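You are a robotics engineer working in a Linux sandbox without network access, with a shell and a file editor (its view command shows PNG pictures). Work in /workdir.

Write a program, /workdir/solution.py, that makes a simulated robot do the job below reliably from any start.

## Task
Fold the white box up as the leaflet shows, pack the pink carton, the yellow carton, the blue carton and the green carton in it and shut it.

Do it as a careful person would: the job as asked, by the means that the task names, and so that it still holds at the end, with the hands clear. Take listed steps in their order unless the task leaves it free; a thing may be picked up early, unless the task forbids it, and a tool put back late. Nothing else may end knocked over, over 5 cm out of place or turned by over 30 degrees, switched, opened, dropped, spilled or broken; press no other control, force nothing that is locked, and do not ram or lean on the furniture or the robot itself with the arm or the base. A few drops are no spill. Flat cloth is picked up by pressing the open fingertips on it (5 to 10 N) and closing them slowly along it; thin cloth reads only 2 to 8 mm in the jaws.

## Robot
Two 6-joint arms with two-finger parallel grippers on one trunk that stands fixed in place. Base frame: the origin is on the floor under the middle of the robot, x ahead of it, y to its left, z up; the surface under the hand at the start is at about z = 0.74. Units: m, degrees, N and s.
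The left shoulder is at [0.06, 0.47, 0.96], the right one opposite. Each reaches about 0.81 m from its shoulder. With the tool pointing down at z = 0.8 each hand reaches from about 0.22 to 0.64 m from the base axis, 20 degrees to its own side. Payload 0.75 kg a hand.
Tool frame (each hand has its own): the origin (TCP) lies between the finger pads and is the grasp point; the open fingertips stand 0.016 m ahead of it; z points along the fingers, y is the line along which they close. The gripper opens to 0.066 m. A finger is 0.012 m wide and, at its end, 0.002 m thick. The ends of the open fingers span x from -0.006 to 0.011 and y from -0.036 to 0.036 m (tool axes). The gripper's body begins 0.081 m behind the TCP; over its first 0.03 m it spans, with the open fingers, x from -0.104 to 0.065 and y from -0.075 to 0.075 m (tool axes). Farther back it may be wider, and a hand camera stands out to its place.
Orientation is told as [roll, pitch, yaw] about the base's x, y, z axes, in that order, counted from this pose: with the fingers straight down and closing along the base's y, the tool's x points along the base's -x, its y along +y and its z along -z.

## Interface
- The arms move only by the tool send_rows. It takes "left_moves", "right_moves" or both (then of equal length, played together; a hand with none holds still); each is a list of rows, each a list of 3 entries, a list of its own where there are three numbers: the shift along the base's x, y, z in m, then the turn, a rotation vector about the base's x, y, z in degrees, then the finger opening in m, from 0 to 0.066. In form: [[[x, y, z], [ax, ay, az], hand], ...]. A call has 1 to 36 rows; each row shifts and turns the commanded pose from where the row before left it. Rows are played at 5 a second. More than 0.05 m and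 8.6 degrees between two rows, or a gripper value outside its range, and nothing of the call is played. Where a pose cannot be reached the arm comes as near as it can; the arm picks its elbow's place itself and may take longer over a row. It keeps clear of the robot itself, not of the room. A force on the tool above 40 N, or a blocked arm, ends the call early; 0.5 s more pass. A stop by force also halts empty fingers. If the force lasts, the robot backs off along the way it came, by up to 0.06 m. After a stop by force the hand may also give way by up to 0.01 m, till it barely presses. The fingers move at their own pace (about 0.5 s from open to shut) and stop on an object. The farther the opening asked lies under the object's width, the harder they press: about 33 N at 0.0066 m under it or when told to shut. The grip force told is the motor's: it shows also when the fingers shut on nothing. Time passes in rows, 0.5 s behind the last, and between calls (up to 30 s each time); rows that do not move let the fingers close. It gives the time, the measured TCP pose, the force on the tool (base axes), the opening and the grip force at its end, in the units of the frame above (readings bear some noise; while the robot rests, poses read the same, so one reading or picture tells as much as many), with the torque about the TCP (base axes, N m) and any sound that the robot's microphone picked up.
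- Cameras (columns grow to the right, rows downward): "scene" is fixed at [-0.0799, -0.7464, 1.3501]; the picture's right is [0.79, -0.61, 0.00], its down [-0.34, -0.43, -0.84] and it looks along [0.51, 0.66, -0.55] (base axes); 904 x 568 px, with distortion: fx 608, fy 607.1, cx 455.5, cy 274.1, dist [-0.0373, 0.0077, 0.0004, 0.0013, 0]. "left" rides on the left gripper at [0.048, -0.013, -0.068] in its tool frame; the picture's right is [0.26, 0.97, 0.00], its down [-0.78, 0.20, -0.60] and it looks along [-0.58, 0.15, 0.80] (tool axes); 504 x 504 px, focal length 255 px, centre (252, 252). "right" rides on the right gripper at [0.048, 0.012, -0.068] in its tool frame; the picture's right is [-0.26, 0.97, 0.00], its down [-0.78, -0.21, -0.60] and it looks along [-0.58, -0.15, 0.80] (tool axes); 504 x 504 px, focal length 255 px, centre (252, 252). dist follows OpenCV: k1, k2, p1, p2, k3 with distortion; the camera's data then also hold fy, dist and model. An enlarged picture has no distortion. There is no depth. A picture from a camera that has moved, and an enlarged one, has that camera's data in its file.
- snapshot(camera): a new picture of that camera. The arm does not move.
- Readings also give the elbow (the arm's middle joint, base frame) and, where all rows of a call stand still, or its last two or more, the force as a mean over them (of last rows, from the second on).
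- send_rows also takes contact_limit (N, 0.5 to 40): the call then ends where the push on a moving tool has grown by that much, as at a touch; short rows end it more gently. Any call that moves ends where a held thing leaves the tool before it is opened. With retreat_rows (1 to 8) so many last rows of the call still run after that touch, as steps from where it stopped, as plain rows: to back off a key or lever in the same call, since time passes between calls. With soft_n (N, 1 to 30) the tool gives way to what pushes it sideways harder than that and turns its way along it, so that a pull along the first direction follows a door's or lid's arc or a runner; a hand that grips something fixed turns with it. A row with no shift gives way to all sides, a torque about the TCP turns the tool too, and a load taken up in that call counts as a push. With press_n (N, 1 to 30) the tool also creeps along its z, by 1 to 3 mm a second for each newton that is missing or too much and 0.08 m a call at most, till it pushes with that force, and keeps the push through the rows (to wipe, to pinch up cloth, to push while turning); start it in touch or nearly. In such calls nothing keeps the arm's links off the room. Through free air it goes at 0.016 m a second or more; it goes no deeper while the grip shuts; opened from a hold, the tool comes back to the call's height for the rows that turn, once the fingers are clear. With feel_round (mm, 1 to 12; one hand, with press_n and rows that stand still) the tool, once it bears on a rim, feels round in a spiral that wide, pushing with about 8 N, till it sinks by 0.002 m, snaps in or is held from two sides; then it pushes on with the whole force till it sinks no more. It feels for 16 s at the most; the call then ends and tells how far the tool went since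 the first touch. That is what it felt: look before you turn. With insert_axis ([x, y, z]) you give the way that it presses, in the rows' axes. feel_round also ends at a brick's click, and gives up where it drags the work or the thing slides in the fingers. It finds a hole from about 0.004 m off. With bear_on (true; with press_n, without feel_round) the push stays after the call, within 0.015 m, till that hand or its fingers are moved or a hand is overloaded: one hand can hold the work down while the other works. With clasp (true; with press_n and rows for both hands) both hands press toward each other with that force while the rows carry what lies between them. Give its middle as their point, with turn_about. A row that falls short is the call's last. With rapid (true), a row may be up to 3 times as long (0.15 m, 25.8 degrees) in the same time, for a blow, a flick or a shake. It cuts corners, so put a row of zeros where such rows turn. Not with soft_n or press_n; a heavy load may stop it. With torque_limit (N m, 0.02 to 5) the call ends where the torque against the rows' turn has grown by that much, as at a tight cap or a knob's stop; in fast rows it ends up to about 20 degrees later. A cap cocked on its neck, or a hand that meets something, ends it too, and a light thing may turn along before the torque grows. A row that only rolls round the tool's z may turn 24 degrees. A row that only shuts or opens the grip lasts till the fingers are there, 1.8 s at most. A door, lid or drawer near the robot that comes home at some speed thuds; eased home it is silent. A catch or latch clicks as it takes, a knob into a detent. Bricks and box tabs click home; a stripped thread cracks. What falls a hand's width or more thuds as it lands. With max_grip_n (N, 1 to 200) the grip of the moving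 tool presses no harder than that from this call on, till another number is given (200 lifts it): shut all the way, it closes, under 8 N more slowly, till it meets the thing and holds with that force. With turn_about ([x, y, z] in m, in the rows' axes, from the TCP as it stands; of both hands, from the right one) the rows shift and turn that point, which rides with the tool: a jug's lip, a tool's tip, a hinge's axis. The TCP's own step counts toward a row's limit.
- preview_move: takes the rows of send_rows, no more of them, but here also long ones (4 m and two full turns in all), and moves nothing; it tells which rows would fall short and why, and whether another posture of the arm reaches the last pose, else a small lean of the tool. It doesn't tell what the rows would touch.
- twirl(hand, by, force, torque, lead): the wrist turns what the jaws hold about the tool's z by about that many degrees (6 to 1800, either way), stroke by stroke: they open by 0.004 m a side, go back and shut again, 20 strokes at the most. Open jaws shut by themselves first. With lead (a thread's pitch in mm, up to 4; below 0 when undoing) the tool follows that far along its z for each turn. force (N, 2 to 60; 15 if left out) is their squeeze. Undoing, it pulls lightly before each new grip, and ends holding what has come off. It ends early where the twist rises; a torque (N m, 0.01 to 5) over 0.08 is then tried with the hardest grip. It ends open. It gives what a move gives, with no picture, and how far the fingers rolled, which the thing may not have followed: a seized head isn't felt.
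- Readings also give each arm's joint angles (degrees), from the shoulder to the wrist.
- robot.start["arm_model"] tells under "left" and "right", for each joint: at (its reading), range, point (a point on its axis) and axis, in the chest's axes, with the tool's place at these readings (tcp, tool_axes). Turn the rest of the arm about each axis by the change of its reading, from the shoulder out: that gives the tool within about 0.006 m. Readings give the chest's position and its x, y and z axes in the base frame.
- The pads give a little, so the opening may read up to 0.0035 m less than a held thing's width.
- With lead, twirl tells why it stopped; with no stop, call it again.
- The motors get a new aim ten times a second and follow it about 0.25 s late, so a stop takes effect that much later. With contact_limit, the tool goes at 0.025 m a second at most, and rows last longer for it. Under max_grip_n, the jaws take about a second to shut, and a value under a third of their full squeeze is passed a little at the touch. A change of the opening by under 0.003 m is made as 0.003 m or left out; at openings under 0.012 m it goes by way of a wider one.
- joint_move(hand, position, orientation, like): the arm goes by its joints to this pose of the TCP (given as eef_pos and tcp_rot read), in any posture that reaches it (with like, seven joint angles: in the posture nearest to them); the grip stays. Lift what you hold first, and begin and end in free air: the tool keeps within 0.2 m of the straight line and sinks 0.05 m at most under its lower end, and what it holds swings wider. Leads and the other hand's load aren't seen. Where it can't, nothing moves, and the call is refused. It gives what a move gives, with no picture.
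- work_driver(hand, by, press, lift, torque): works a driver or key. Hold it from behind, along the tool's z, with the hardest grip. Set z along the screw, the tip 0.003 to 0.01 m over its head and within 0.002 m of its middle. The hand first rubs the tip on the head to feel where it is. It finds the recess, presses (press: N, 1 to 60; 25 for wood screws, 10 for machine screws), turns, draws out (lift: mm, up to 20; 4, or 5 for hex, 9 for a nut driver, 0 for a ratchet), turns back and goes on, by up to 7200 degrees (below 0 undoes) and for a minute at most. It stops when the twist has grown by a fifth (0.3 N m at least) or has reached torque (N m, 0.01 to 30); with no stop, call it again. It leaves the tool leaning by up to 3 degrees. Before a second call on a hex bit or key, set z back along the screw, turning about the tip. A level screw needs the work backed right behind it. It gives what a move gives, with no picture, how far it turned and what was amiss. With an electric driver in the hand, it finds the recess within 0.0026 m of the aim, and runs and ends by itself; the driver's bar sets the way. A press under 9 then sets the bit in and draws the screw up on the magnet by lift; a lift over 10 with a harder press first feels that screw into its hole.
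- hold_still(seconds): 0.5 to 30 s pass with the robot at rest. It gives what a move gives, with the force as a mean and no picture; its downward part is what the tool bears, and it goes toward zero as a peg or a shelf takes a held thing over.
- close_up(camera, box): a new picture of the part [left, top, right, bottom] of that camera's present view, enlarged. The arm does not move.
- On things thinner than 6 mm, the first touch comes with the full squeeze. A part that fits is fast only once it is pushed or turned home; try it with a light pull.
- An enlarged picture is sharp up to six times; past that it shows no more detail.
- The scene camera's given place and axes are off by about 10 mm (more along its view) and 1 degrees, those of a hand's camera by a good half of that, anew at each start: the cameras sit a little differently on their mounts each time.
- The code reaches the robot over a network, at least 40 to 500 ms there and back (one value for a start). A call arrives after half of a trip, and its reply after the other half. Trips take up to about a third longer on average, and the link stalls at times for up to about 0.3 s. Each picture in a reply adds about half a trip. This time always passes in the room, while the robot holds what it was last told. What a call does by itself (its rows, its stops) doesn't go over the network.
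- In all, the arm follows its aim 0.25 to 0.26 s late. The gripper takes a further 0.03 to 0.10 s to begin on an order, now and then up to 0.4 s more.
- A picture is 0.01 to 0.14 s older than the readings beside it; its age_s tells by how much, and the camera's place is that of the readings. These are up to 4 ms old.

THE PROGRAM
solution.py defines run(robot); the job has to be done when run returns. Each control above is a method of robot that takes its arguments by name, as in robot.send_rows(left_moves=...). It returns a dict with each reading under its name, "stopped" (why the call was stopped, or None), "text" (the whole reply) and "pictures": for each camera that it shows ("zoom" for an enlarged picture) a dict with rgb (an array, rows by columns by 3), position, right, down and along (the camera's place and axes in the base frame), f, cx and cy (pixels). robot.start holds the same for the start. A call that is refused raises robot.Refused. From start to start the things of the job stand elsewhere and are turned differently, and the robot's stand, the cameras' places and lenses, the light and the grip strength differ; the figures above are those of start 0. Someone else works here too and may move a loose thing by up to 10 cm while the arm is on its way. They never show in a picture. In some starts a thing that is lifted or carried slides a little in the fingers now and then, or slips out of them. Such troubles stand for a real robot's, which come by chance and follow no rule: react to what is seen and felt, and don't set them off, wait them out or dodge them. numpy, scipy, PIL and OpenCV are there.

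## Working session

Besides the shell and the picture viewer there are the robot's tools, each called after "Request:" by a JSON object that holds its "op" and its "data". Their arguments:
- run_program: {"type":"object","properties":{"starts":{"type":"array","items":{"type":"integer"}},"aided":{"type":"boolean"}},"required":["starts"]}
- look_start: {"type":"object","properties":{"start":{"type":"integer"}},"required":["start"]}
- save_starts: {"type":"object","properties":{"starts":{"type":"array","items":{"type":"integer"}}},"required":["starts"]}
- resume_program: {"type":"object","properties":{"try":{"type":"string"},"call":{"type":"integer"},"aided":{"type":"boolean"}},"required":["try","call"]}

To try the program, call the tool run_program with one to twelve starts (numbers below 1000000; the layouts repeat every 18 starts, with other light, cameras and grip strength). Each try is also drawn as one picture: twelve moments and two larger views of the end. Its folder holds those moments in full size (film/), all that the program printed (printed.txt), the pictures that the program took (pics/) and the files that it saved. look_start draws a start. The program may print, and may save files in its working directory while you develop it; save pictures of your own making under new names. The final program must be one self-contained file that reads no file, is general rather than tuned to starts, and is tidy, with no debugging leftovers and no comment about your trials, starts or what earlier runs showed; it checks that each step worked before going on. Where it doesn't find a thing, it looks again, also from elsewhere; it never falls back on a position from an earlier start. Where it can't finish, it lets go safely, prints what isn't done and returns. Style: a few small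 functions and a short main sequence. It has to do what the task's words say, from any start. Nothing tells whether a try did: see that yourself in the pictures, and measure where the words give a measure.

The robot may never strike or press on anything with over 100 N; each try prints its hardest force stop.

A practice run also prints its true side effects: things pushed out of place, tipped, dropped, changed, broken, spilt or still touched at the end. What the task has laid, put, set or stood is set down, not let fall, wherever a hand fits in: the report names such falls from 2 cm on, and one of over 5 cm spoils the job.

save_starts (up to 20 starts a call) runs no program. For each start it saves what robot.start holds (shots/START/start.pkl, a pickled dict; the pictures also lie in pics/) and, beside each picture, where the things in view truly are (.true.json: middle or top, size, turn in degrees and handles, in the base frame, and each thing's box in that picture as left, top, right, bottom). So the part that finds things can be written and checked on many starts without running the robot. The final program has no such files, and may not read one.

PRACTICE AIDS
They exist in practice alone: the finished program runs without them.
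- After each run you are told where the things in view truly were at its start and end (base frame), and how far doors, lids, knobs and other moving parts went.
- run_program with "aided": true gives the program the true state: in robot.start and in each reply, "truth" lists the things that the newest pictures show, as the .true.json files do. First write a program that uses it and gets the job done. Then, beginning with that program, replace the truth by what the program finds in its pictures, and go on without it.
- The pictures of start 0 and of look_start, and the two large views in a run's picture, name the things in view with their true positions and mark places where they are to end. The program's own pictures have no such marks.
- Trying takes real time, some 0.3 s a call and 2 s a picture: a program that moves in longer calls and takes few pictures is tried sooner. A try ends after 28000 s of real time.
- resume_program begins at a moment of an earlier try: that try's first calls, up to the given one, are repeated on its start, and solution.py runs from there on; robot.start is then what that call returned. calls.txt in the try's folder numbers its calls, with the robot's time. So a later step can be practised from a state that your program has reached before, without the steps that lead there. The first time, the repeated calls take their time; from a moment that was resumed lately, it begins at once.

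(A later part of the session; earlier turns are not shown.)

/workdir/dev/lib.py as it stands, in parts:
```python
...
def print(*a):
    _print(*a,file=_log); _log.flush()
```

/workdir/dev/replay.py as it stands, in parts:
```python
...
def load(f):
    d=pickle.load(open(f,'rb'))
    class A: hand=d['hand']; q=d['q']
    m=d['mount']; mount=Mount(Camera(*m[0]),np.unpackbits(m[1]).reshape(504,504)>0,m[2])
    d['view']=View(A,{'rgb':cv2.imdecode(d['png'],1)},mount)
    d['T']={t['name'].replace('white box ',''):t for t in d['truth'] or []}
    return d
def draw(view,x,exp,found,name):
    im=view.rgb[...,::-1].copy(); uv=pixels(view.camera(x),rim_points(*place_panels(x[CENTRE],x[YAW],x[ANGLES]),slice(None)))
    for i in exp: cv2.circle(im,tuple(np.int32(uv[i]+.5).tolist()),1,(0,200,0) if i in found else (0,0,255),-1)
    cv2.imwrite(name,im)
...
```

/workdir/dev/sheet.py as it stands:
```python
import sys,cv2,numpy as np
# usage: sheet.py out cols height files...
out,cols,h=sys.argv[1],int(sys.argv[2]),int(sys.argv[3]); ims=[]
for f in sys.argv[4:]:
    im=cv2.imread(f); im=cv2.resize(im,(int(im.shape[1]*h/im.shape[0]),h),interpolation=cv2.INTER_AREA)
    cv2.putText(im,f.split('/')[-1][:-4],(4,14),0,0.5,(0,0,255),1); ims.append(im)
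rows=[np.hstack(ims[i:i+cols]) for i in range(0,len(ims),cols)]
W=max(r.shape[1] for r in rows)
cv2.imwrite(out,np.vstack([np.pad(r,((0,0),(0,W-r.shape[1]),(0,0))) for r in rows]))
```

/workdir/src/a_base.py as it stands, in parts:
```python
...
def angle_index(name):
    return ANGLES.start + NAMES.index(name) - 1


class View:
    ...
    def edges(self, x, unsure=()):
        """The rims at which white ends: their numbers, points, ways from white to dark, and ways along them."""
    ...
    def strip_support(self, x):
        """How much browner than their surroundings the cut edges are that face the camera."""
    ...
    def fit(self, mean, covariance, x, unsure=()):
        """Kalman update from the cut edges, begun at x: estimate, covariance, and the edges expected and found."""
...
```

```bash
cd /workdir && cat src/b_cell.py src/c_fold.py
```

```text
class Cell:
    """The robot's two arms and what it knows of the box."""

    def __init__(self, robot):
        self.robot = robot
        self.reply = robot.hold_still(seconds=0.5)
        self.left, self.right = self.arms = [Arm(hand, self.reply) for hand in ('left', 'right')]
        self.mounts = {}
        self.x = np.zeros(JITTER.stop)
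        self.x[CENTRE], self.x[YAW] = (370, -190, 740), 180
        self.covariance = np.diag(np.square(ARM_SPREAD * 2 + [1, 1, 2, 1] + [0.2] * 14 + JITTER_SPREAD))

    def at(self, x, y, z=0.0):
        """A point of the box's axes in the robot's."""
        return self.x[CENTRE] + self.way(x, y, z)

    def way(self, x, y, z=0.0):
        return turn(Z * self.x[YAW]) @ np.array([x, y, z], float)

    def angle(self, name):
        return self.x[angle_index(name)]

    def expect(self, name, angle, spread):
        self.forget(angle_index(name), spread)
        self.x[angle_index(name)] = angle

    def forget(self, index, spread):
        for i, s in np.broadcast(np.arange(len(self.x))[index], spread):
            self.covariance[i], self.covariance[:, i] = 0, 0
            self.covariance[i, i] = s * s

    def play(self, paths, **options):
        """Play one pose a row for each arm that has a path; tells whether all were played."""
        rows = {arm.hand + '_moves': [] for arm in paths}
        for i in range(max(map(len, paths.values()))):
            step = [arm.row(path[min(i, len(path) - 1)]) for arm, path in paths.items()]
            n = 1 + int(max(max(np.linalg.norm(shift) / 0.048, np.linalg.norm(w) / 8.3) for shift, w, _ in step))
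            for part, (shift, w, gap) in zip(rows.values(), step):
                part += [[(shift / n).tolist(), (w / n).tolist(), gap]] * n
        for i in range(0, len(part), 36):
            self.note(self.robot.send_rows(**{key: part[i:i + 36] for key, part in rows.items()}, **options))
            if self.reply['stopped'] or 'out of reach' in self.reply['text']:
                self.recover(paths)
                if max(map(float, re.findall(r'short by ([\d.]+) m', self.reply['text'])), default=0) > 0.009:
                    raise Failed('a hand cannot get where it is needed')
                return False
        return True

    def recover(self, moved):
        """A stop lets go of what both arms were told; a hand that was holding the work down takes that up again."""
        stopped = self.reply['stopped']
        holding = [(arm, arm.goal()) for arm in self.arms if arm not in moved and arm.last.press.any()]
        for arm in self.arms if stopped else moved:
            arm.restart(arm.last.gap)
        for arm, pose in holding if stopped and 'force' not in stopped else ():
            self.move(arm, [pose])

    def note(self, reply):
        self.reply = reply
        for arm in self.arms:
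            arm.read(reply)

    def move(self, arm, poses, shift=28, angle=5.5, **options):
        return self.play({arm: arm.steps(poses, shift, angle)}, **options)

    def wait(self, seconds):
        self.note(self.robot.hold_still(seconds=seconds))

    def travel(self, arm, pose, height=75):
        """Up, across by the joints, and down to a pose in free air."""
        start, level = arm.goal()._replace(press=np.zeros(3)), self.x[CENTRE][2] + height
        a, b = (np.array([*p[:2], max(p[2], level)]) for p in (start.p, pose.p))
        q0, q1 = inverse(arm.hand, a, start.R, arm.want), inverse(arm.hand, b, pose.R)
        n = int(abs(q1 - q0).max() / 12) + 1
        across = [Pose(*forward(arm.hand, q0 + (q1 - q0) * k / n), pose.gap) for k in range(1, n + 1)]
        across = [step._replace(p=np.array([*step.p[:2], max(step.p[2], level)])) for step in across]
        if not self.move(arm, [start._replace(p=a), *across, pose], shift=38, angle=7):
            return False
        arm.trim()
        return True

    def view(self, arm):
        picture = self.robot.snapshot(camera=arm.hand)['pictures'][arm.hand]
        known = self.mounts.get(arm.hand)
        if known is None or known.misfit > 1:
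            mount = find_mount(arm, picture)
            self.mounts[arm.hand] = mount if known is None or mount.misfit < known.misfit else known
        return View(arm, picture, self.mounts[arm.hand])

    def look(self, arm, shift=24, angle=8, creases=(), moved=True):
        """Take a picture and bring the estimate up to date; tells whether the box was found.

        The box is sought within `shift` and `angle` of its place; creases: (name, lowest, highest angle).
        """
        view = self.view(arm)
        self.x[JITTER] = 0
        self.forget(JITTER, JITTER_SPREAD)
        x, mean, unsure = self.x, self.x.copy(), [name for name, *_ in creases]
        for i in carried_by([name for name in NAMES[1:] if self.angle(name) > 20]):
            self.covariance[angle_index(NAMES[i]), angle_index(NAMES[i])] += 4
        if shift:
            self.covariance[PLACE, PLACE] += np.square([shift, shift, angle]) / 4 * moved
            x = view.search_place(x, shift, angle, unsure)
        if creases:
            x = view.fit(mean, self.covariance, x, unsure)[0]
        for name, low, high in creases:
            self.forget(angle_index(name), 5)
            x = view.search_angle(x, name, low, high)
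            mean[angle_index(name)] = x[angle_index(name)]
        x, covariance, expected, found = view.fit(mean, self.covariance, x)
        self.seen = view, x, expected, found
        if len(found) < 25 or len(found) < 0.6 * len(expected):
            return False
        self.x, self.covariance = x, covariance
        for each in self.arms:
            each.offset = x[ARM_PART[each.hand]][:6].copy()
        return True

    def inspect(self, arm, point, shift=20, angle=6, creases=()):
        """Look at this point of the box from above, and if the box isn't found, from higher up and more widely."""
        R = pointing_down(unit(arm.goal().R[:, 1] * [1, 1, 0]))
        for height in (165, 230):
            p = self.at(*point, height) + R[:, 0] * 35
            for _ in range(30):
                if not can_take(arm.hand, p, R):
                    p = p + unit((SHOULDER[arm.hand] + X * 300 - p) * [1, 1, 0]) * 10
            self.travel(arm, Pose(p, R, OPEN))
            if self.look(arm, shift, angle, creases):
                return
            shift, angle = 120, 30
        raise Failed('the box is lost from sight')


# ---------------------------------------------------------------- folding a flap with one hand

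INNER, MIDDLE, OUTER = -1, 0, 1
# For each flap: the point of its crease where the hand works, and its length.
FLAPS = {'left side': ((-96.5, 0), 53), 'right side': ((96.5, 0), 53), 'wall top': ((0, -135), 58.5),
         'inner wall': ((0, -141.5), 52),
         'left lid wing': ((-92.2, 222), 44.5), 'right lid wing': ((92.2, 222), 44.5),
         'lid flap': ((0, 287.2), 44.3)}


class Section:
    """An upright plane through a line on the table, in which a hand works; x runs outward from the line."""

    def __init__(self, cell, arm, point, outward, side=None):
        self.arm, self.origin, self.out = arm, cell.at(*point), cell.way(*outward)
        self.axis = np.cross(Z, self.out)
        self.side = side or min((1, -1), key=lambda k: abs(
            inverse(arm.hand, self.origin, pointing_down(k * self.out))[5]))

    def pose(self, finger, x, z, lean, gap, press=0.0, pull=0.0, squeeze=0.0):
        """One fingertip at (x, z), the hand leaning outward by `lean`, pressing down with it and pulling inward."""
        R = turn(self.axis * lean) @ pointing_down(self.side * self.out)
        tip = self.origin + self.out * x + Z * z
        return Pose(tip - R[:, 1] * self.side * finger * gap / 2, R, gap, -Z * press - self.out * pull,
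                    self.side * finger, squeeze)

    def tip(self, arm, finger):
        p, R = arm.pose()
        p = p + R[:, 1] * self.side * finger * arm.opening / 2 - self.origin
        return np.array([p @ self.out, p[2]])

    def lean(self):
        return turn_vector(self.arm.pose()[1] @ pointing_down(self.side * self.out).T) @ self.axis

    def most_roll(self, pin, wanted):
        """How far the hand can roll inward about its inner fingertip."""
        for roll in np.arange(0, wanted + 1, 3):
            if not can_take(self.arm.hand, *self.pose(INNER, pin, CARD, -roll, 55)[:2]):
                return roll - 3
        return wanted


def set_after(bend):
    """The angle that a crease keeps after it was bent so far."""
    return max(0, 0.65 * (bend - 11))


def bend_for(angle):
    return angle / 0.65 + 11


def bend_by_finger(tip, lean, length):
    """How far a flap is bent by the outer finger, whose pad is toed in."""
    pad = np.array([sin(lean + 8), cos(lean + 8)])
    points = tip - (0, HALF_CARD) + pad * np.arange(0, 60, 0.25)[:, None]
    points = points[np.linalg.norm(points, axis=1) <= max(length, np.linalg.norm(points[0]))]
    return (atan2(points[:, 1], points[:, 0]) + np.degrees(HALF_CARD / np.linalg.norm(points, axis=1))).max()


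def hover(cell, arm, name, pin):
    """Bring the open hand over a flap, its inner fingertip over the place to pin."""
    point, length = FLAPS[name]
    cell.name = name
    section = Section(cell, arm, point, PANELS[name].outward)
    cell.travel(arm, section.pose(INNER, pin, length * sin(min(cell.angle(name), 90)) + 25, 0, OPEN))
    return section


def firmer(arm, press):
    """The press to ask for next, so that the force reads a safe way under the robot's limit."""
    return np.clip(press + 0.6 * (26 - np.linalg.norm(arm.force)), 6, 46)


def bear_down(cell, arm, pose):
    """Press with the hand in this pose, harder step by step; gives the press that it was last asked for."""
    press = 14
    cell.move(arm, [pose._replace(press=-Z * 2), pose._replace(press=-Z * press)])
    for _ in range(3):
        if arm.force[2] > 21:
            break
        press += min(14, 25 - arm.force[2])
        cell.move(arm, [pose._replace(press=-Z * press)])
    return press


def let_go(cell, section, name, press, low, high):
    """Roll the hand upright and open it while it still pins the card; then lift it and look at the flap."""
    arm, (point, length) = section.arm, FLAPS[name]
    cell.wait(1.5)
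    lean, pin, gap, press = section.lean(), section.tip(arm, INNER)[0], arm.opening, max(10, press * 0.45)
    count = int(max((OPEN - gap) / 5, abs(lean) / 6)) + 1
    cell.move(arm, [arm.goal()._replace(press=-Z * press)] + [
        section.pose(INNER, pin, CARD, lean * (1 - k), gap + (OPEN - gap) * k, press)
        for k in np.arange(1, count + 1) / count], shift=12, angle=7)
    cell.move(arm, [section.pose(INNER, pin, z, 0, OPEN) for z in (8, length + 35)], shift=24, max_grip_n=200)
    cell.inspect(arm, np.array(point) * 0.55, creases=[(name, max(low, 0), high)])


def straddle(cell, name):
    """Where to pin the card, and how wide to open the hand so that the outer fingertip just clears the flap."""
    angle, length = cell.angle(name), FLAPS[name][1]
    edge = max(length * cos(angle), 0) + HALF_CARD * sin(angle) + 3 + np.clip(angle / 10, 0, 2)
    pin = -4 if name == 'inner wall' else max(edge - OPEN, -49)
    return pin, min(OPEN, edge - pin + (12 if angle > 60 else 0))


def set_pin(cell, arm, name):
    """Set the open hand down astride a flap, its inner fingertip pressing on the card and its outer on the table."""
    point, length = FLAPS[name]
    side = hover(cell, arm, name, straddle(cell, name)[0]).side
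    cell.forget(angle_index(name), 2)
    if not cell.look(arm, 0):
        cell.look(arm, 16, 4)
    section = Section(cell, arm, point, PANELS[name].outward, side)
    pin, gap = straddle(cell, name)
    cell.move(arm, [section.pose(INNER, pin, z, 2.8, gap) for z in (length * sin(min(cell.angle(name), 90)) + 15, 8)],
              shift=12)
    arm.trim()
    press = bear_down(cell, arm, section.pose(INNER, pin, CARD, 2.8, gap))
    trace(cell, arm, section, 'P%.0f' % press, cell.name)
    return section, section.tip(arm, INNER)[0], press


def peel(cell, arm, name):
    """Pinch a flat flap by its cut edge, and roll the hand about the pin before the edge creeps off the finger."""
    section, pin, press = set_pin(cell, arm, name)
    angle, length, press = cell.angle(name), FLAPS[name][1], firmer(arm, press)
    slope = atan2(length * sin(angle), length * cos(angle) - pin)

    def pinching(roll):
        gap = (np.sqrt(length ** 2 - (pin * sin(roll + slope)) ** 2) - pin * cos(roll + slope)) * cos(slope)
        return section.pose(INNER, pin, CARD, -roll, gap - 1 - roll / 30, press, 0, 6)

    rolls = np.arange(1, section.most_roll(pin, 45) + 1, 4)
    cell.move(arm, [pinching(roll) for roll in (-2.8, -2.8, -2.8, *rolls)], max_grip_n=10)
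    trace(cell, arm, section, 'peel', cell.name)
    let_go(cell, section, name, press, angle - 8, 60)


def push_over(cell, arm, name, bend):
    """Push a raised flap with the outer finger's pad up to this bend, leaning the hand after it."""
    section, pin, press = set_pin(cell, arm, name)
    angle, length, lean = cell.angle(name), FLAPS[name][1], -2.8
    aim, roll, closed, reached = pin, section.most_roll(pin, 45 if pin > -40 else 27), 6, 0
    narrowest = max(0, (HALF_CARD * (1 + cos(bend)) - pin * sin(bend)) / sin(bend - roll))
    for _ in range(24):
        before, earlier, press = arm.opening, reached, firmer(arm, press)
        gap = max(before - (min(closed, 8) if closed > 2 else 0), narrowest)
        pose = section.pose(INNER, aim, CARD, -lean, gap, press, 0, min(8, gap - narrowest + 1 + arm.grip / 5))
        grip = 22 if reached > 115 else 9 if closed > 2 else np.clip(11 - lean / 5, 3, 9)
        if not cell.move(arm, [pose] * (2 if lean < 0 else 1), angle=2.5, max_grip_n=grip):
            break
        slip, closed = section.tip(arm, INNER)[0] - pin, before - arm.opening
        reached = bend_by_finger(section.tip(arm, OUTER) - (min(slip, 0), 0), -lean, length)
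        if reached > bend - 1.5 or (lean == roll and closed < 1 and reached < earlier + 1):
            break
        if lean > 15 and arm.force @ section.out < 13:
            aim = np.clip(aim - 0.7 * slip, pin - 14, pin + 2)
        lean = min(roll, max(lean, reached - 45) if closed > 2 else lean + 12)
    trace(cell, arm, section, 'sw%.0f/%.0f' % (reached, press), cell.name)
    let_go(cell, section, name, press, angle - 8, max(angle, set_after(reached + 25)) + 8)
    return reached


def fold_flap(cell, arm, name, low, high, limit=172):
    """Fold a flap, by no more than `limit`, till it stays between these angles."""
    bend = min(bend_for((low + high) / 2), limit)
    for _ in range(9):
        if cell.angle(name) >= low:
            return
        if cell.angle(name) < 24:
            peel(cell, arm, name)
            continue
        reached = push_over(cell, arm, name, bend)
        if reached > limit - 4 and cell.angle(name) > low - 3:
            return
        if reached > bend - 5:
            bend = min(max(bend, reached + ((low + high) / 2 - cell.angle(name)) / 0.65), limit)
    raise Failed(f'the {name} does not stay folded')


def drag(cell, arm, centre, yaw, hold=(0, 0)):
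    """Slide the blank to another place under the open fingertips."""
    start, spin = cell.at(*hold, CARD), wrap(yaw - cell.x[YAW])
    end = np.array([*centre, start[2]]) + turn(Z * spin) @ cell.way(*hold)
    R = Section(cell, arm, hold, (1, 0)).pose(MIDDLE, 0, 0, 0, OPEN).R
    cell.travel(arm, Pose(start + Z * 12, R, OPEN))
    cell.move(arm, [Pose(start, R, OPEN, -Z * press) for press in (2, 14)])
    aim, R = end, turn(Z * spin) @ R
    log('drag',arm.force,arm.pose()[0]-start)
    for _ in range(3):
        cell.move(arm, [Pose(aim, R, OPEN, -Z * 14)], shift=9, angle=2.5)
        log('drag',arm.force,arm.pose()[0]-end)
        miss = (end - arm.pose()[0]) * [1, 1, 0]
        if np.linalg.norm(miss) < 4:
            break
        aim = aim + miss
    cell.move(arm, [Pose(end + Z * z, R, OPEN) for z in (2, 20)])
    cell.x[CENTRE][:2], cell.x[YAW] = centre, yaw
    cell.inspect(arm, (0, 20), 32, 10)


def carry(cell, arm, centre, yaw):
    """Slide the box to another place by its front wall."""
    def holding(rise, gap):
        return Pose(cell.at(40, -78, 36 + rise), pointing_down(cell.way(0, -1)), gap)

    cell.travel(arm, holding(45, 36), height=90)
    cell.move(arm, [holding(0, 36)], shift=15)
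    cell.move(arm, [holding(0, 0)], max_grip_n=25)
    cell.x[CENTRE][:2], cell.x[YAW] = centre, yaw
    cell.move(arm, [holding(0, 0)], shift=12, angle=3)
    cell.move(arm, [holding(0, 36)] * 2 + [holding(45, 36)], max_grip_n=200)
    cell.inspect(arm, (0, 60))
```

```bash
cd /workdir && cat src/d_walls.py src/f_lid.py; echo ------; cat dev/x.py dev/xc.py dev/devtools.py dev/go.sh dev/b2.py dev/replay.py dev/lg.py
```

```text
# ---------------------------------------------------------------- the ears

def ear_grip(cell, name, angle, side, rise=0.0):
    """Place and axes of a hand that holds an ear from above when it is bent by this angle."""
    x, k = cell.x.copy(), NAMES.index(name)
    x[angle_index(name)] = angle
    Rs, shifts = place_panels(x[CENTRE], x[YAW], x[ANGLES])
    sx, sy = np.sign(PANELS[name].crease)
    across, down = Rs[k][:, 2] * side, Rs[k][:, 0] * -sx
    return (Rs[k] @ (sx * (130 + rise), sy * 112.5, 0) + shifts[k],
            np.column_stack([np.cross(across, down), across, down]))


def fold_ear(cell, arm, name, bend):
    """Take an ear by its top edge and swing it about its crease."""
    start = cell.angle(name)
    side = min((1, -1), key=lambda k: abs(inverse(arm.hand, *ear_grip(cell, name, (start + bend) / 2, k))[5]))

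    def hold(angle, gap, rise=0.0):
        return Pose(*ear_grip(cell, name, angle, side, rise), gap)

    cell.travel(arm, hold(start, 24, 40))
    cell.move(arm, [hold(start, 24)], shift=12)
    cell.move(arm, [hold(start, 0)], max_grip_n=10)
    cell.move(arm, [hold(angle, 0) for angle in np.linspace(start, bend, 20)], angle=7)
    etrace(cell, arm, name, hold(bend, 0))
    cell.wait(2)
    cell.move(arm, [hold(angle, 0) for angle in np.linspace(bend, set_after(bend), 9)], angle=7)
    cell.move(arm, [hold(set_after(bend), 16), hold(set_after(bend), 16), hold(set_after(bend), 16, 40)],
              max_grip_n=200)
    cell.expect(name, set_after(bend), 5)
    cell.inspect(arm, np.array(PANELS[name].crease) * 0.4, creases=[(name, start, 110)])


# ---------------------------------------------------------------- the front wall

def on_front_wall(angle, height):
    """A point of the front wall's outer face, in the section through its crease."""
    return np.array([height * cos(angle) + HALF_CARD * sin(angle), height * sin(angle) + HALF_CARD * (1 - cos(angle))])


def on_rolled_wall(angle):
    """The point near the inner wall's edge where a fingertip rolls it in, at this angle from upright."""
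    return np.array([-2 - 41 * sin(angle), 57 + 41 * cos(angle)])


def leaning_back(cell, lean):
    """Axes of a hand that leans over the lid, its fingers side by side along the front wall."""
    return turn(cell.way(-lean, 0)) @ pointing_down(cell.way(-1, 0))


def pin_base(cell, arm):
    R = leaning_back(cell, 25)
    cell.travel(arm, Pose(cell.at(0, 25, 15), R, 40), height=95)
    cell.move(arm, [Pose(cell.at(0, 25, CARD + 2), R, 40, -Z * press) for press in (2, 28)])


def raise_front_wall(cell, section):
    """Lift the front wall by the inner wall, till the outer fingertip fits under it and can push it upright."""
    arm, inner = section.arm, cell.angle('inner wall')

    def holding(front, gap, reach=38):
        slope = front + 5 + min(inner, 85 - front)
        place = 60 * np.array([cos(front), sin(front)]) + reach * np.array([cos(slope), sin(slope)])
        return section.pose(MIDDLE, *place + (0, HALF_CARD), 90 - slope, gap)

    if cell.angle('front wall') < 20:
        cell.travel(arm, holding(0, 40, 70), height=85)
        cell.move(arm, [holding(0, 40)], shift=15)
        cell.move(arm, [holding(0, 0)], max_grip_n=12)
        cell.move(arm, [holding(front, 0) for front in (12, 24, 38, 52)], shift=7)
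        cell.wait(0.5)
        cell.move(arm, [holding(front, 0) for front in (40, 28)], shift=7)
        cell.move(arm, [holding(28, OPEN)] * 2 + [section.pose(OUTER, 72, 25, 20, OPEN)], shift=15, max_grip_n=200)
    cell.move(arm, [section.pose(OUTER, 62, 14, 33, OPEN)], shift=15)
    cell.move(arm, [section.pose(OUTER, *on_front_wall(front, 44), 33 + front / 7, OPEN, pull=3)
                    for front in (20, 35, 50, 65, 87)], shift=7)


def roll_inner_wall(cell, section):
    """Push the inner wall down into the box with the inner fingertip, while the outer backs the front wall."""
    arm = section.arm

    def go(angle, press):
        inner = on_rolled_wall(angle)
        across = np.array([2.5, min(44, inner[1])]) - inner
        cell.move(arm, [section.pose(INNER, *inner, atan2(-across[1], across[0]), np.linalg.norm(across), press)],
                  shift=5, angle=4)
        x, z = section.tip(arm, INNER) - (-2, 57)
        peek(cell, arm, section, '%d/%d' % (angle, press))
        return atan2(-x, z)

    for angle in (58, 78, 98):
        angle = go(angle, 0)
    press = 8
    for _ in range(20):
        before, angle = angle, go(min(angle + 12, 168), press * (sin(angle) + 0.4 * (angle > 130)))
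        if arm.opening < 16:
            return
        press = min(24, press + 4 * (angle < before + 6))
    raise Failed('the inner wall does not roll in')


def press_tabs_home(cell, section):
    """Bear on the wall top with the right hand while the left squeezes the tabs into their slots."""
    left, right, R = cell.left, cell.right, turn(cell.way(0, 6)) @ leaning_back(cell, 6)
    cell.move(right, [Pose(cell.at(0, 25, 20), right.goal().R, OPEN), Pose(cell.at(20, 25, 95), right.goal().R, OPEN),
                      Pose(cell.at(70, -10, 105), R, OPEN), Pose(cell.at(88, -75, 105), R, OPEN)])
    for name, angle in (('front wall', 90), ('wall top', 45), ('inner wall', 125), ('left side', 88),
                        ('right side', 88), ('left front ear', 90), ('right front ear', 90)):
        cell.expect(name, angle, 3)
    cell.look(right, 12, 4)
    cell.move(right, [Pose(cell.at(80, -76, 72), R, 0)])
    right.trim()
    press = 14
    cell.move(right, [Pose(cell.at(80, -76, z), R, 0) for z in (72, 63)], shift=5)
    cell.move(left, [left.goal()._replace(gap=0)], max_grip_n=4)
    for grip in (4, 4, 8, 12, 18, 28, 28):
        cell.move(right, [Pose(cell.at(80, -76, 57), R, 0, -Z * press)] * 2)
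        press = firmer(right, press)
        cell.move(left, [left.goal()._replace(gap=0)], max_grip_n=grip)
        peek(cell, left, section, 'g%s' % grip); log('   right', Section(cell,right,(0,-81.5),(0,-1)).tip(right, MIDDLE), right.force, press)


# ---------------------------------------------------------------- the lid

LID_HINGE, LID = np.array([0, 55.0]), 152.2


def heading(angle):
    return np.array([cos(angle), sin(angle)])


def on_wall_top(cell, rise, press=0.0):
    """The left hand's open fingertips on the front wall, the hand leaning out of the lid's way."""
    R = turn(cell.way(45, 0)) @ pointing_down(cell.way(1, 0))
    return Pose(cell.at(58, -76.5, 60.5 + rise), R, 44, -Z * press)


def pin_wall_top(cell, arm):
    cell.travel(arm, on_wall_top(cell, 70)._replace(p=cell.at(40, -130, 130), gap=OPEN), height=110)
    cell.look(arm, 12, 4)
    cell.move(arm, [on_wall_top(cell, rise) for rise in (30, 7)])
    arm.trim()
    cell.move(arm, [on_wall_top(cell, 0, press) for press in (2, 20)])
    log('pin', arm.force, arm.pose()[0] - on_wall_top(cell, 0).p)


def lift_lid(cell, arm):
    """Lift the lid by its flap, so that it stays high enough for the fingers to pass under its end."""
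    section, flap = Section(cell, arm, (0, 81.5), (0, 1)), cell.angle('lid flap')

    def holding(angle, gap, reach=26):
        place = 205 * heading(angle) + reach * heading(angle * 1.1 + flap)
        return section.pose(MIDDLE, *place + (0, HALF_CARD), 90 - flap - angle * 1.1, gap)

    cell.travel(arm, holding(0, 36, 65), height=95)
    cell.move(arm, [holding(0, 36)], shift=15)
    cell.move(arm, [holding(0, 0)], max_grip_n=10)
    cell.move(arm, [holding(angle, 0) for angle in range(10, 51, 10)], shift=14)
    peek(cell, arm, section, 'lifted')
    cell.wait(1)
    cell.move(arm, [holding(angle, 0) for angle in (40, 30, 18)], shift=14)
    cell.move(arm, [holding(18, 36)] * 2 + [holding(18, 36, 65)], shift=15, max_grip_n=200)
    peek(cell, arm, section, 'let go')


def raise_lid(cell, arm):
    """Push the lid and the back wall upright from behind, with the fingers shut."""
    def behind(angle, reach, lean):
        y, z = reach * heading(angle) + 4 * heading(angle - 90)
        return Pose(cell.at(-45, 81.5 + y, HALF_CARD + z), leaning_back(cell, lean), 0)

    cell.travel(arm, behind(4, 245, 40), height=140)
    cell.move(arm, [behind(*pose) for pose in ((4, 188, 40), (25, 188, 40), (45, 183, 42), (65, 174, 48),
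                                               (80, 162, 55), (90, 160, 55))], shift=14)


def on_lid(slope, reach):
    """A point of the lid's outer face, in the section through its crease."""
    return LID_HINGE + reach * heading(slope) + HALF_CARD * heading(slope + 90)


def tuck_flap(cell, arm):
    """Lower the lid under one fingertip, while the other bends the flap in, till its edge is behind the front wall."""
    section, free = Section(cell, arm, (-45, 81.5), (0, -1), 1), cell.angle('lid flap')

    def pushing(slope, lean, gap):
        return section.pose(INNER, *on_lid(slope, 110), lean, gap)

    def hooking(slope, flap, reach):
        inner = on_lid(slope, reach)
        across = LID_HINGE + LID * heading(slope) + 26 * heading(slope - flap) + HALF_CARD * heading(slope - flap + 90) - inner
        return section.pose(INNER, *inner, atan2(-across[1], across[0]), min(OPEN, np.linalg.norm(across)))

    cell.move(arm, [pushing(90, -55, 0), pushing(75, -55, 0), pushing(60, -55, 0), pushing(45, -52, 0)], shift=12)
    peek(cell, arm, section, 's45')
    cell.move(arm, [pushing(45, -52, OPEN)], shift=4, max_grip_n=200)
    peek(cell, arm, section, 'open')
    for pose in ((42, free - 15, 110), (38, free + 5, 110), (35, 92, 106), (32, 106, 100), (24, 106, 97), (18, 106, 97), (12, 103, 97)):
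        cell.move(arm, [hooking(*pose)], shift=5, angle=4)
        peek(cell, arm, section, 'h%d/%d' % pose[:2])
    cell.move(arm, [section.pose(INNER, *on_lid(12, 97), 5, OPEN), section.pose(INNER, *on_lid(12, 97), -15, OPEN)], shift=5)
    peek(cell, arm, section, 'unhook')
    return section
------
def close(c):
    a=c.right; l=c.left; B=[330,150,630,370]
    lift_lid(c,a); raise_lid(c,a); S=tuck_flap(c,a)
    c.move(l,[on_wall_top(c,0),on_wall_top(c,15),on_wall_top(c,0)._replace(p=c.at(58,-200,150))]); peek(c,a,S,'left off')
    for s in (6,2,-1):
        c.move(a,[S.pose(INNER,*on_lid(s,97),-15,OPEN)],shift=5); peek(c,a,S,'s%d'%s)
    c.wait(3)
    c.move(a,[S.pose(INNER,97,z,-15,OPEN) for z in (65,130)],shift=10); c.travel(a,Pose(c.at(100,150,220),pointing_down(X),OPEN),height=200); peek(c,a,S,'off',B)
    for t in (5,20): c.wait(t); peek(c,a,S,'later')
def run(robot):
    c=Cell(robot); a=c.right; l=c.left
    fold_flap(c,a,'lid flap',64,76)
    carry(c,a,(365,-115),188)
    fold_flap(c,a,'right lid wing',93,103)
    carry(c,a,(340,-120),180)
    pin_wall_top(c,l)
    for n in ('left back ear','right back ear'): fold_ear(c,a,n,162)
    close(c)
def rep(c,a,S,tag,name):
    p,R=a.pose(); lean=turn_vector(R@pointing_down(S.side*S.out).T); t=TRUTH.get('white box')
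    log('%-7s t%.0f'%(tag,c.reply['clock']),'out',S.tip(a,1),'in',S.tip(a,-1),'lean %.1f pitch %.1f yaw %.1f'%(lean@S.axis,lean@S.out,lean[2]),'F',np.array([a.force@S.out,a.force@S.axis,a.force[2]]).round(),'gap %.1f'%a.opening,a.grip,'ang',[TRUTH.get(n,{}).get('now') for n in name.split(',')],t and '%.0f'%((np.array(t['centre'])*1e3-S.origin)@S.out))
def survey(c):
    a=c.right
    c.travel(a,Pose(np.array([370,-140,980.]),turn(X*10)@pointing_down(X),OPEN)); c.look(a,160,180)
    c.travel(a,Pose(c.at(-40,0,90),pointing_down(c.way(-1,0)),OPEN)); c.look(a,0)
    c.travel(a,Pose(c.at(0,200,130),pointing_down(c.way(0,-1)),OPEN)); c.look(a,0)
    c.travel(a,Pose(c.at(0,80,110),pointing_down(c.way(1,0)),OPEN)); c.look(a,0)
    log(c.x[:9],np.sqrt(np.diag(c.covariance))[:22],c.mounts['right'].misfit)
def between(S,o,i,press=0,squeeze=0):
    d=np.array(o)-i
    return S.pose(INNER,*i,atan2(-d[1],d[0]),np.linalg.norm(d),press,0,squeeze)
def on_front(f,h): return np.array([h*cos(f)+1.5*sin(f),h*sin(f)+1.5-1.5*cos(f)])
def chain(f,w,i,reach,off=1.5):
    ways=np.array([[cos(a),sin(a)] for a in (f,f+w,f+w+i,f+w+i-90)])
    return np.array([0,1.5])+np.array([53.5,6.5,reach,off])@ways
def cal_left(c):
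    l=c.left
    for i,(p,w,tilt) in enumerate((((0,-230,170),(1,0),0),((0,-170,90),(0,1),0),((-30,-200,110),(-1,0),25),((20,-190,110),(1,0),25))):
        c.travel(l,Pose(c.at(*p),turn(c.way(1,0)*tilt)@pointing_down(c.way(*w)),OPEN)); c.look(l,30 if i==0 else 0)


# ======== development only
import pickle, builtins
np.set_printoptions(precision=1, suppress=True, linewidth=170)
_log=open('log.txt','w')
def log(*a):
    builtins.print(*a,file=_log); _log.flush()
TRUTH={}
def note(r):
    for t in r.get('truth',[]) or []: TRUTH[t['name'].replace('white box ','')]=t
def short(n): return ''.join(w[0] for w in n.split())
def true_angles(r=None):
    T={t['name'].replace('white box ',''):t for t in (r or {}).get('truth',[]) or []} if r else TRUTH
    return ' '.join('%s=%.1f'%(short(k),t['now']) for k,t in sorted(T.items()) if 'now' in t and abs(t['now'])>0.15)
def save(c):
    with open('states.pkl','ab') as f: pickle.dump((c.reply['clock'],{k:v for k,v in c.__dict__.items() if k in ('x','covariance','memo')},{h:(tuple(m.camera),np.packbits(m.clear),m.misfit) for h,m in c.mounts.items()},[{k:(tuple(v) if k=='last' else v) for k,v in a.__dict__.items()} for a in c.arms]),f)
_move,_look,_init=Cell.play,Cell.look,Cell.__init__
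def _i(c,robot):
    _init(c,robot)
    if 'SAVED' in globals():
        _,d,m,arms=SAVED; c.__dict__.update(d)
        c.mounts={h:Mount(Camera(*v[0]),np.unpackbits(v[1]).reshape(504,504)>0,v[2]) for h,v in m.items()}
        for a,d in zip(c.arms,arms): a.__dict__.update(d); a.last=Pose(*a.last)
def _m(c,paths,**k):
    for arm,path in paths.items():
        bad,q=[],arm.want
        for p in path:
            q=inverse(arm.hand,p.p,p.R,q)
            if not can_take(arm.hand,p.p,p.R,q): bad.append((p,q))
        if bad: log('   REACH',arm.hand,len(bad),'of',len(path),'d%.0f'%np.linalg.norm(wrist_from_shoulder(arm.hand,*bad[-1][0][:2])),bad[-1][1])
    ok=_move(c,paths,**k); note(c.reply)
    if not ok: log('   STOP t%.0f'%c.reply['clock'],(c.reply['stopped'] or '')[:75],[v for k,v in c.reply.items() if 'out of reach' in k])
    s=[v for k,v in c.reply.items() if ('sound' in k or 'heard' in k) and v]
    if s: log('   SOUND',s)
    save(c); return ok
NLOOK=[0]
def _l(c,arm,*a,**k):
    before=dict(x=c.x.copy(),cov=c.covariance.copy()); snap=c.robot.snapshot; got={}
    class R:
        def snapshot(s,**k): got.update(snap(**k)); return got
    robot,c.robot=c.robot,R()
    try: ok=_look(c,arm,*a,**k)
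    finally: c.robot=robot
    note(got); view,x,exp,found=c.seen; t=TRUTH.get('white box'); NLOOK[0]+=1
    c.reply['clock']=got.get('clock',c.reply['clock'])
    err='err %s %.0f'%(x[18:20]-np.array(t['centre'][:2])*1e3,wrap(x[YAW]-t['yaw'])) if t and any(u['name']=='white box' for u in got['truth']) else ''
    log('look%d'%NLOOK[0],arm.hand[0],'t%.0f'%c.reply['clock'],'ok' if ok else 'FAIL','%d/%d'%(len(found),len(exp)),x[18:22],err,'|',' '.join('%s=%.0f'%(short(n),v) for n,v in zip(NAMES[1:],x[ANGLES]) if abs(v)>1),'| true',true_angles(got))
    im=view.rgb[...,::-1].copy(); cam=view.camera(x); uv=pixels(cam,rim_points(*place_panels(x[CENTRE],x[YAW],x[ANGLES]),slice(None)))
    for i in exp: cv2.circle(im,tuple(np.int32(uv[i]+.5).tolist()),1,(0,200,0) if i in found else (0,0,255),-1)
    cv2.imwrite('look%02d.jpg'%NLOOK[0],im)
    pickle.dump(dict(before,hand=arm.hand,q=view.q,png=cv2.imencode('.png',view.rgb)[1],mount=(tuple(view.mount.camera),np.packbits(view.mount.clear),view.mount.misfit),a=a,k=k,truth=got.get('truth'),after=x),open('look%02d.pkl'%NLOOK[0],'wb'))
    save(c); return ok
Cell.play,Cell.look,Cell.__init__=_m,_l,_i

def trace(c,a,S,tag,name):
    if name in('wall top','inner wall'): name='wall top,inner wall'
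    p,R=a.pose(); lean=turn_vector(R@pointing_down(S.side*S.out).T); t=TRUTH.get('white box')
    log('%-6s t%.0f'%(tag,c.reply['clock']),'o',S.tip(a,1),'i',S.tip(a,-1),'l %.1f'%(lean@S.axis),'F',np.array([a.force@S.out,a.force@S.axis,a.force[2]]).round().astype(int),'g %.1f/%.0f'%(a.opening,a.grip),*[TRUTH.get(n,{}).get('now') for n in name.split(',')])
def etrace(c,a,name,pose):
    p,R=a.pose(); r=c.robot.snapshot(camera='scene'); note(r)
    log(name,'t%.0f'%c.reply['clock'],'err',p-pose.p,turn_vector(R@pose.R.T),'F',a.force,'g %.1f/%.0f'%(a.opening,a.grip),true_angles(r),TRUTH['white box']['centre'],TRUTH['white box']['yaw'])
def peek(c,a,S,tag,box=None):
    r=c.robot.close_up(camera='scene',box=box) if box else c.robot.snapshot(camera='scene'); note(r); t=TRUTH['white box']
    p,R=a.pose(); lean=turn_vector(R@pointing_down(S.side*S.out).T)
    log('%-6s t%.0f'%(tag,c.reply['clock']),'o',S.tip(a,1),'i',S.tip(a,-1),'l %.0f'%(lean@S.axis),'F',np.array([a.force@S.out,a.force@S.axis,a.force[2]]).round().astype(int),'g %.0f/%.0f'%(a.opening,a.grip),true_angles(r),(np.array(t['centre'])*1e3).round().astype(int),t['yaw'])
#!/bin/bash
cd /workdir; cat dev/xc.py dev/x.py > dev/xx.py; python3 dev/b2.py dev/xx.py "$@"
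"""b2.py exp.py [run clock] : solution.py = src/*.py + devtools + exp (+ saved state)"""
import sys,pickle,glob
src=''.join(open(f).read() for f in sorted(glob.glob('/workdir/src/*.py')))
if sys.argv[1]!='final':
    src+=open('/workdir/dev/devtools.py').read()
    if len(sys.argv)>2:
        d=glob.glob('/workdir/runs/%03d_*'%int(sys.argv[2].split(':')[0])+(sys.argv[2].split(':')[1] if ':' in sys.argv[2] else ''))[0]; t=float(sys.argv[3]); f=open(d+'/states.pkl','rb'); S=[]
        try:
            while True: S.append(pickle.load(f))
        except EOFError: pass
        st=min(S[::-1],key=lambda x:abs(x[0]-t))
        import zlib,base64
        src+='import zlib,base64\nSAVED=pickle.loads(zlib.decompress(base64.b64decode(%r)))\n'%base64.b64encode(zlib.compress(pickle.dumps(st)))
        calls=[l.split() for l in open(d+'/calls.txt')]
        print(d.split('/')[-1],'clock',st[0],'call',min(calls,key=lambda l:abs(float(l[1])-st[0]))[:4])
    src+=open(sys.argv[1]).read()
compile(src,'solution.py','exec')
open('/workdir/solution.py','w').write(src)
"""replay.py rundir [first last]: run the saved looks through the present vision"""
import sys,pickle,glob,time,os
exec(''.join(open(f).read() for f in sorted(glob.glob('/workdir/src/*.py'))))
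np.set_printoptions(precision=1,suppress=True,linewidth=200)
def short(n): return ''.join(w[0] for w in n.split())
def load(f):
    d=pickle.load(open(f,'rb'))
    class A: hand=d['hand']; q=d['q']
    m=d['mount']; mount=Mount(Camera(*m[0]),np.unpackbits(m[1]).reshape(504,504)>0,m[2])
    d['view']=View(A,{'rgb':cv2.imdecode(d['png'],1)},mount)
    d['T']={t['name'].replace('white box ',''):t for t in d['truth'] or []}
    return d
def draw(view,x,exp,found,name):
    im=view.rgb[...,::-1].copy(); uv=pixels(view.camera(x),rim_points(*place_panels(x[CENTRE],x[YAW],x[ANGLES]),slice(None)))
    for i in exp: cv2.circle(im,tuple(np.int32(uv[i]+.5).tolist()),1,(0,200,0) if i in found else (0,0,255),-1)
    cv2.imwrite(name,im)
def report(n,ok,c,d,t0):
    view,x,exp,found=c.seen; t=d['T'].get('white box')
    err='err %s %.0f'%(x[18:20]-np.array(t['centre'][:2])*1e3,wrap(x[YAW]-t['yaw'])) if t else ''
    print(n,'ok' if ok else 'FAIL','%d/%d'%(len(found),len(exp)),err,'|',' '.join('%s=%.0f(%s)'%(short(n),v,'%.0f'%d['T'][n]['now'] if 'now' in d['T'].get(n,{}) else '') for n,v in zip(NAMES[1:],x[ANGLES]) if abs(v)>1 or abs(d['T'].get(n,{}).get('now',0))>2),'%.1fs'%(time.time()-t0))
    os.makedirs('/workdir/pics/rp',exist_ok=True); draw(view,x,exp,found,'/workdir/pics/rp/%s.jpg'%n)
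def cell_of(d):
    c=Cell.__new__(Cell); c.x,c.covariance=d['x'].copy(),d['cov'].copy(); c.arms=[]; return c
if __name__=='__main__':
    fs=sorted(glob.glob(sys.argv[1]+'/look*.pkl'))
    if len(sys.argv)>2: fs=fs[int(sys.argv[2])-1:int(sys.argv[3])]
    for f in fs:
        d=load(f); c=cell_of(d); c.view=lambda arm:d['view']; t0=time.time()
        ok=c.look(None,*d['a'],**d['k']); report(os.path.basename(f)[4:-4],ok,c,d,t0)
"""compact log of the last run: looks show only creases that changed"""
import sys,re,glob
n=sys.argv[1] if len(sys.argv)>1 and sys.argv[1]!='-' else sorted(glob.glob('/workdir/runs/*'))[-1].split('/')[-1][:3]
skip=re.compile(sys.argv[2]) if len(sys.argv)>2 else None
for d in sorted(glob.glob('/workdir/runs/%s*'%n)):
    print(d.split('/')[-1]); E={};T={}
    for l in open(d+'/log.txt'):
        l=re.sub(r' +',' ',l.strip()).replace('[ ','[').replace(' ]',']')
        m=re.match(r'(look\d+ .*?)\|(.*)\| true(.*)',l)
        if m:
            e,t=[{k:float(v) for k,v in re.findall(r'(\w+)=([-\d.]+)',s)} for s in m.group(2,3)]
            ch=[k for k in sorted(set(e)|set(t)) if abs(e.get(k,0)-E.get(k,0))>2.5 or (k in t and abs(t[k]-T.get(k,0))>2)]
            for k in ch: E[k]=e.get(k,0); T[k]=t.get(k,T.get(k,0))
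            l=re.sub(r'(\d)\.\d*(?=[ \]])',r'\1',m.group(1).split('err')[0])+('e'+m.group(1).split('err')[1] if 'err' in m.group(1) else '')+' '.join('%s=%.0f/%s'%(k,e.get(k,0),'%.0f'%t[k] if k in t else '?') for k in ch)
        else:
            def f(m):
                k,v=m.group(1),float(m.group(2))
                if abs(v-T.get(k,0))<1: return ''
                T[k]=v; return ' %s=%.0f'%(k,v)
            l=re.sub(r' (\w+)=([-\d.]+)',f,l)
        if not (skip and skip.search(l)): print(l[:200])
    p=open(d+'/printed.txt').read().strip().split('\n')
    print('\n'.join(x[:200] for x in p[-3:]))
```

```bash
cd /workdir && python3 dev/lg.py 071 | head -30; ls runs/071_start15; python3 dev/sheet.py pics/s.png 3 504 runs/071_start15/look0[123].jpg
```

```text
071_start15
look1 r t848 ok 48/53 [273 -113 738 177] e [-1.7 0.8] 1 fw=89/90 iw=91/? lbe=68/? lfe=90/? llw=97/98 ls=88/89 rbe=74/72 rfe=90/? rs=88/? wt=88/?
P14 t850 o [47.9 0.7] i [-18. 3.6] l 2.6 F [1 -4 31] g 65.9/0 0.1
peel t854 o [16. 37.8] i [-17.5 5.1] l -44.4 F [1 -2 2] g 46.8/0 19.0
look2 r t862 FAIL 64/115 [272 -118 738 178] e [-3.8 -9.5] 1 iw=91/91 lbe=68/68 lf=-3/19 rbe=68/72 rs=84/?
look3 r t864 FAIL 43/153 [243 -156 738 179] e [-32.7 -47.5] 2 lf=15/19 rbe=74/72 rs=88/90 wt=88/88
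  File "solution.py", line 650, in inspect
    raise Failed('the box is lost from sight')
<run_path>.Failed: the box is lost from sight
calls.txt
film
film.png
log.txt
look01.jpg
look01.pkl
look02.jpg
look02.pkl
look03.jpg
look03.pkl
pics
printed.txt
solution.py
states.pkl
```

View /workdir/pics/s.png

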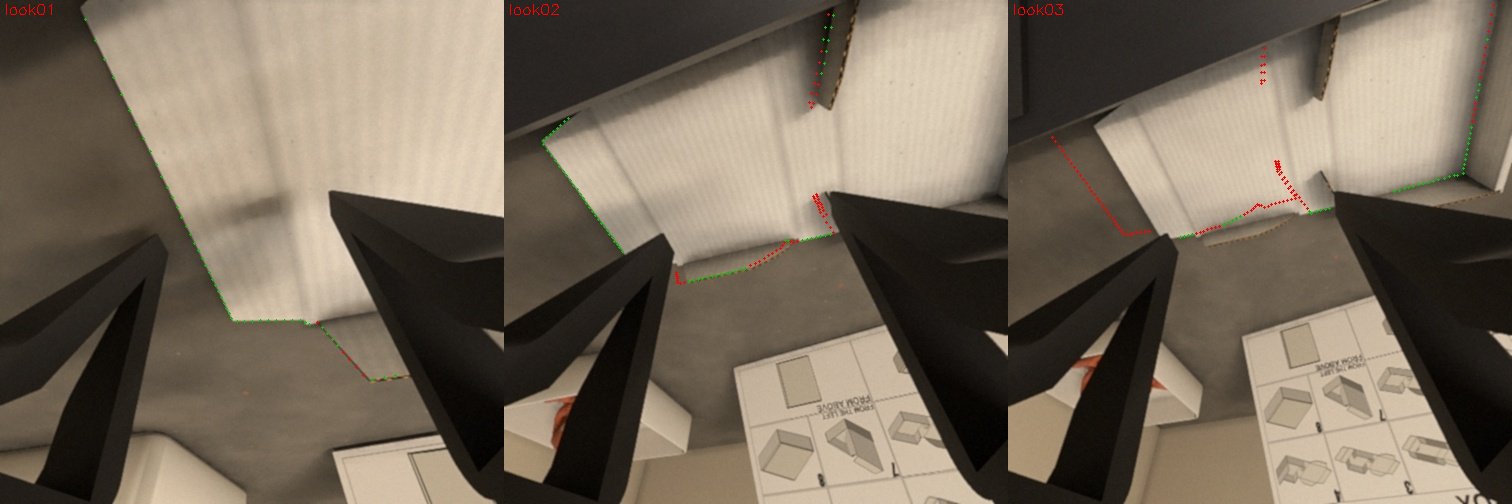

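```bash
cd /workdir && ls runs/*/look*.pkl | wc -l && ls runs/*/look*.pkl | sed 's/\/look.*//' | uniq -c | awk '{printf "%s:%s ",$2,$1}' | sed 's/runs\///g' && cat > dev/an9.py <<'E'
import sys; sys.path.insert(0,'/workdir/dev')
from replay import *
d=load('runs/071_start15/look02.pkl'); v=d['view']; x=d['x'].copy()
print(d['a'],d['k'],x[18:36]); print(d['T']['white box'])
t=d['T']['white box']; xt=x.copy(); xt[18:20]=np.array(t['centre'][:2])*1e3; xt[angle_index('lid flap')]=19; xt[angle_index('right back ear')]=72
k,*_=v.edges(xt); draw(v,xt,k,k,'pics/a.jpg')
t0=time.time(); v.edges(xt); print(time.time()-t0); t0=time.time(); v.strip_support(xt); print(time.time()-t0)
t0=time.time(); r=v.fit(xt,d['cov']+np.diag([0]*18+[25,25,0,4]+[9]*14+[0]*6),xt); print(time.time()-t0,len(r[2]),len(r[3]),r[0][18:36]); draw(v,r[0],r[2],r[3],'pics/b.jpg')
E
python3 dev/an9.py && python3 dev/sheet.py pics/s.png 2 800 pics/a.jpg pics/b.jpg
```

```text
416
024_start15:10 025_start15:6 026_start15:10 027_start15:8 028_start15:9 029_start15:3 030_start15:10 031_start15:10 032_start15:40 033_start15:17 034_start15:3 035_start15:6 036_start15:1 037_start15:4 038_start15:8 039_start15:4 040_start15:2 041_start15:2 042_start15:1 043_start15:24 044_start15:6 045_start15:1 046_start15:1 047_start15:2 048_start15:6 049_start15:24 050_start15:40 051_start15:6 053_start15:1 054_start15:1 055_start15:1 056_start15:1 057_start15:1 059_start15:19 060_start15:4 061_start1:4 061_start12:4 061_start14:4 061_start17:4 061_start5:4 061_start6:4 061_start7:4 061_start9:4 062_start15:19 063_start15:43 064_start15:2 065_start15:15 066_start15:1 067_start15:4 068_start15:4 070_start15:1 071_start15:3 (20, 6, [('lid flap', 0, 60)]) {} [ 273.3 -113.2  738.8  177.8   89.    88.    91.     0.1    0.1   -0.1   88.2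   90.    68.2   97.4   88.1   90.    73.8    0. ]
{'name': 'white box', 'centre': [0.276, -0.109, 0.742], 'size': [0.193, 0.163, 0.003], 'yaw': 177.0, 'tilt': 0, 'foot_top_z': [0.74, 0.743]}
0.003793001174926758
0.002084970474243164
0.09528279304504395 97 83 [ 273.9 -108.   738.8  177.7   88.9   88.    91.     0.2    0.2   19.1   88.2   90.    68.7   97.4   88.8   90.    71.9    0. ]
```

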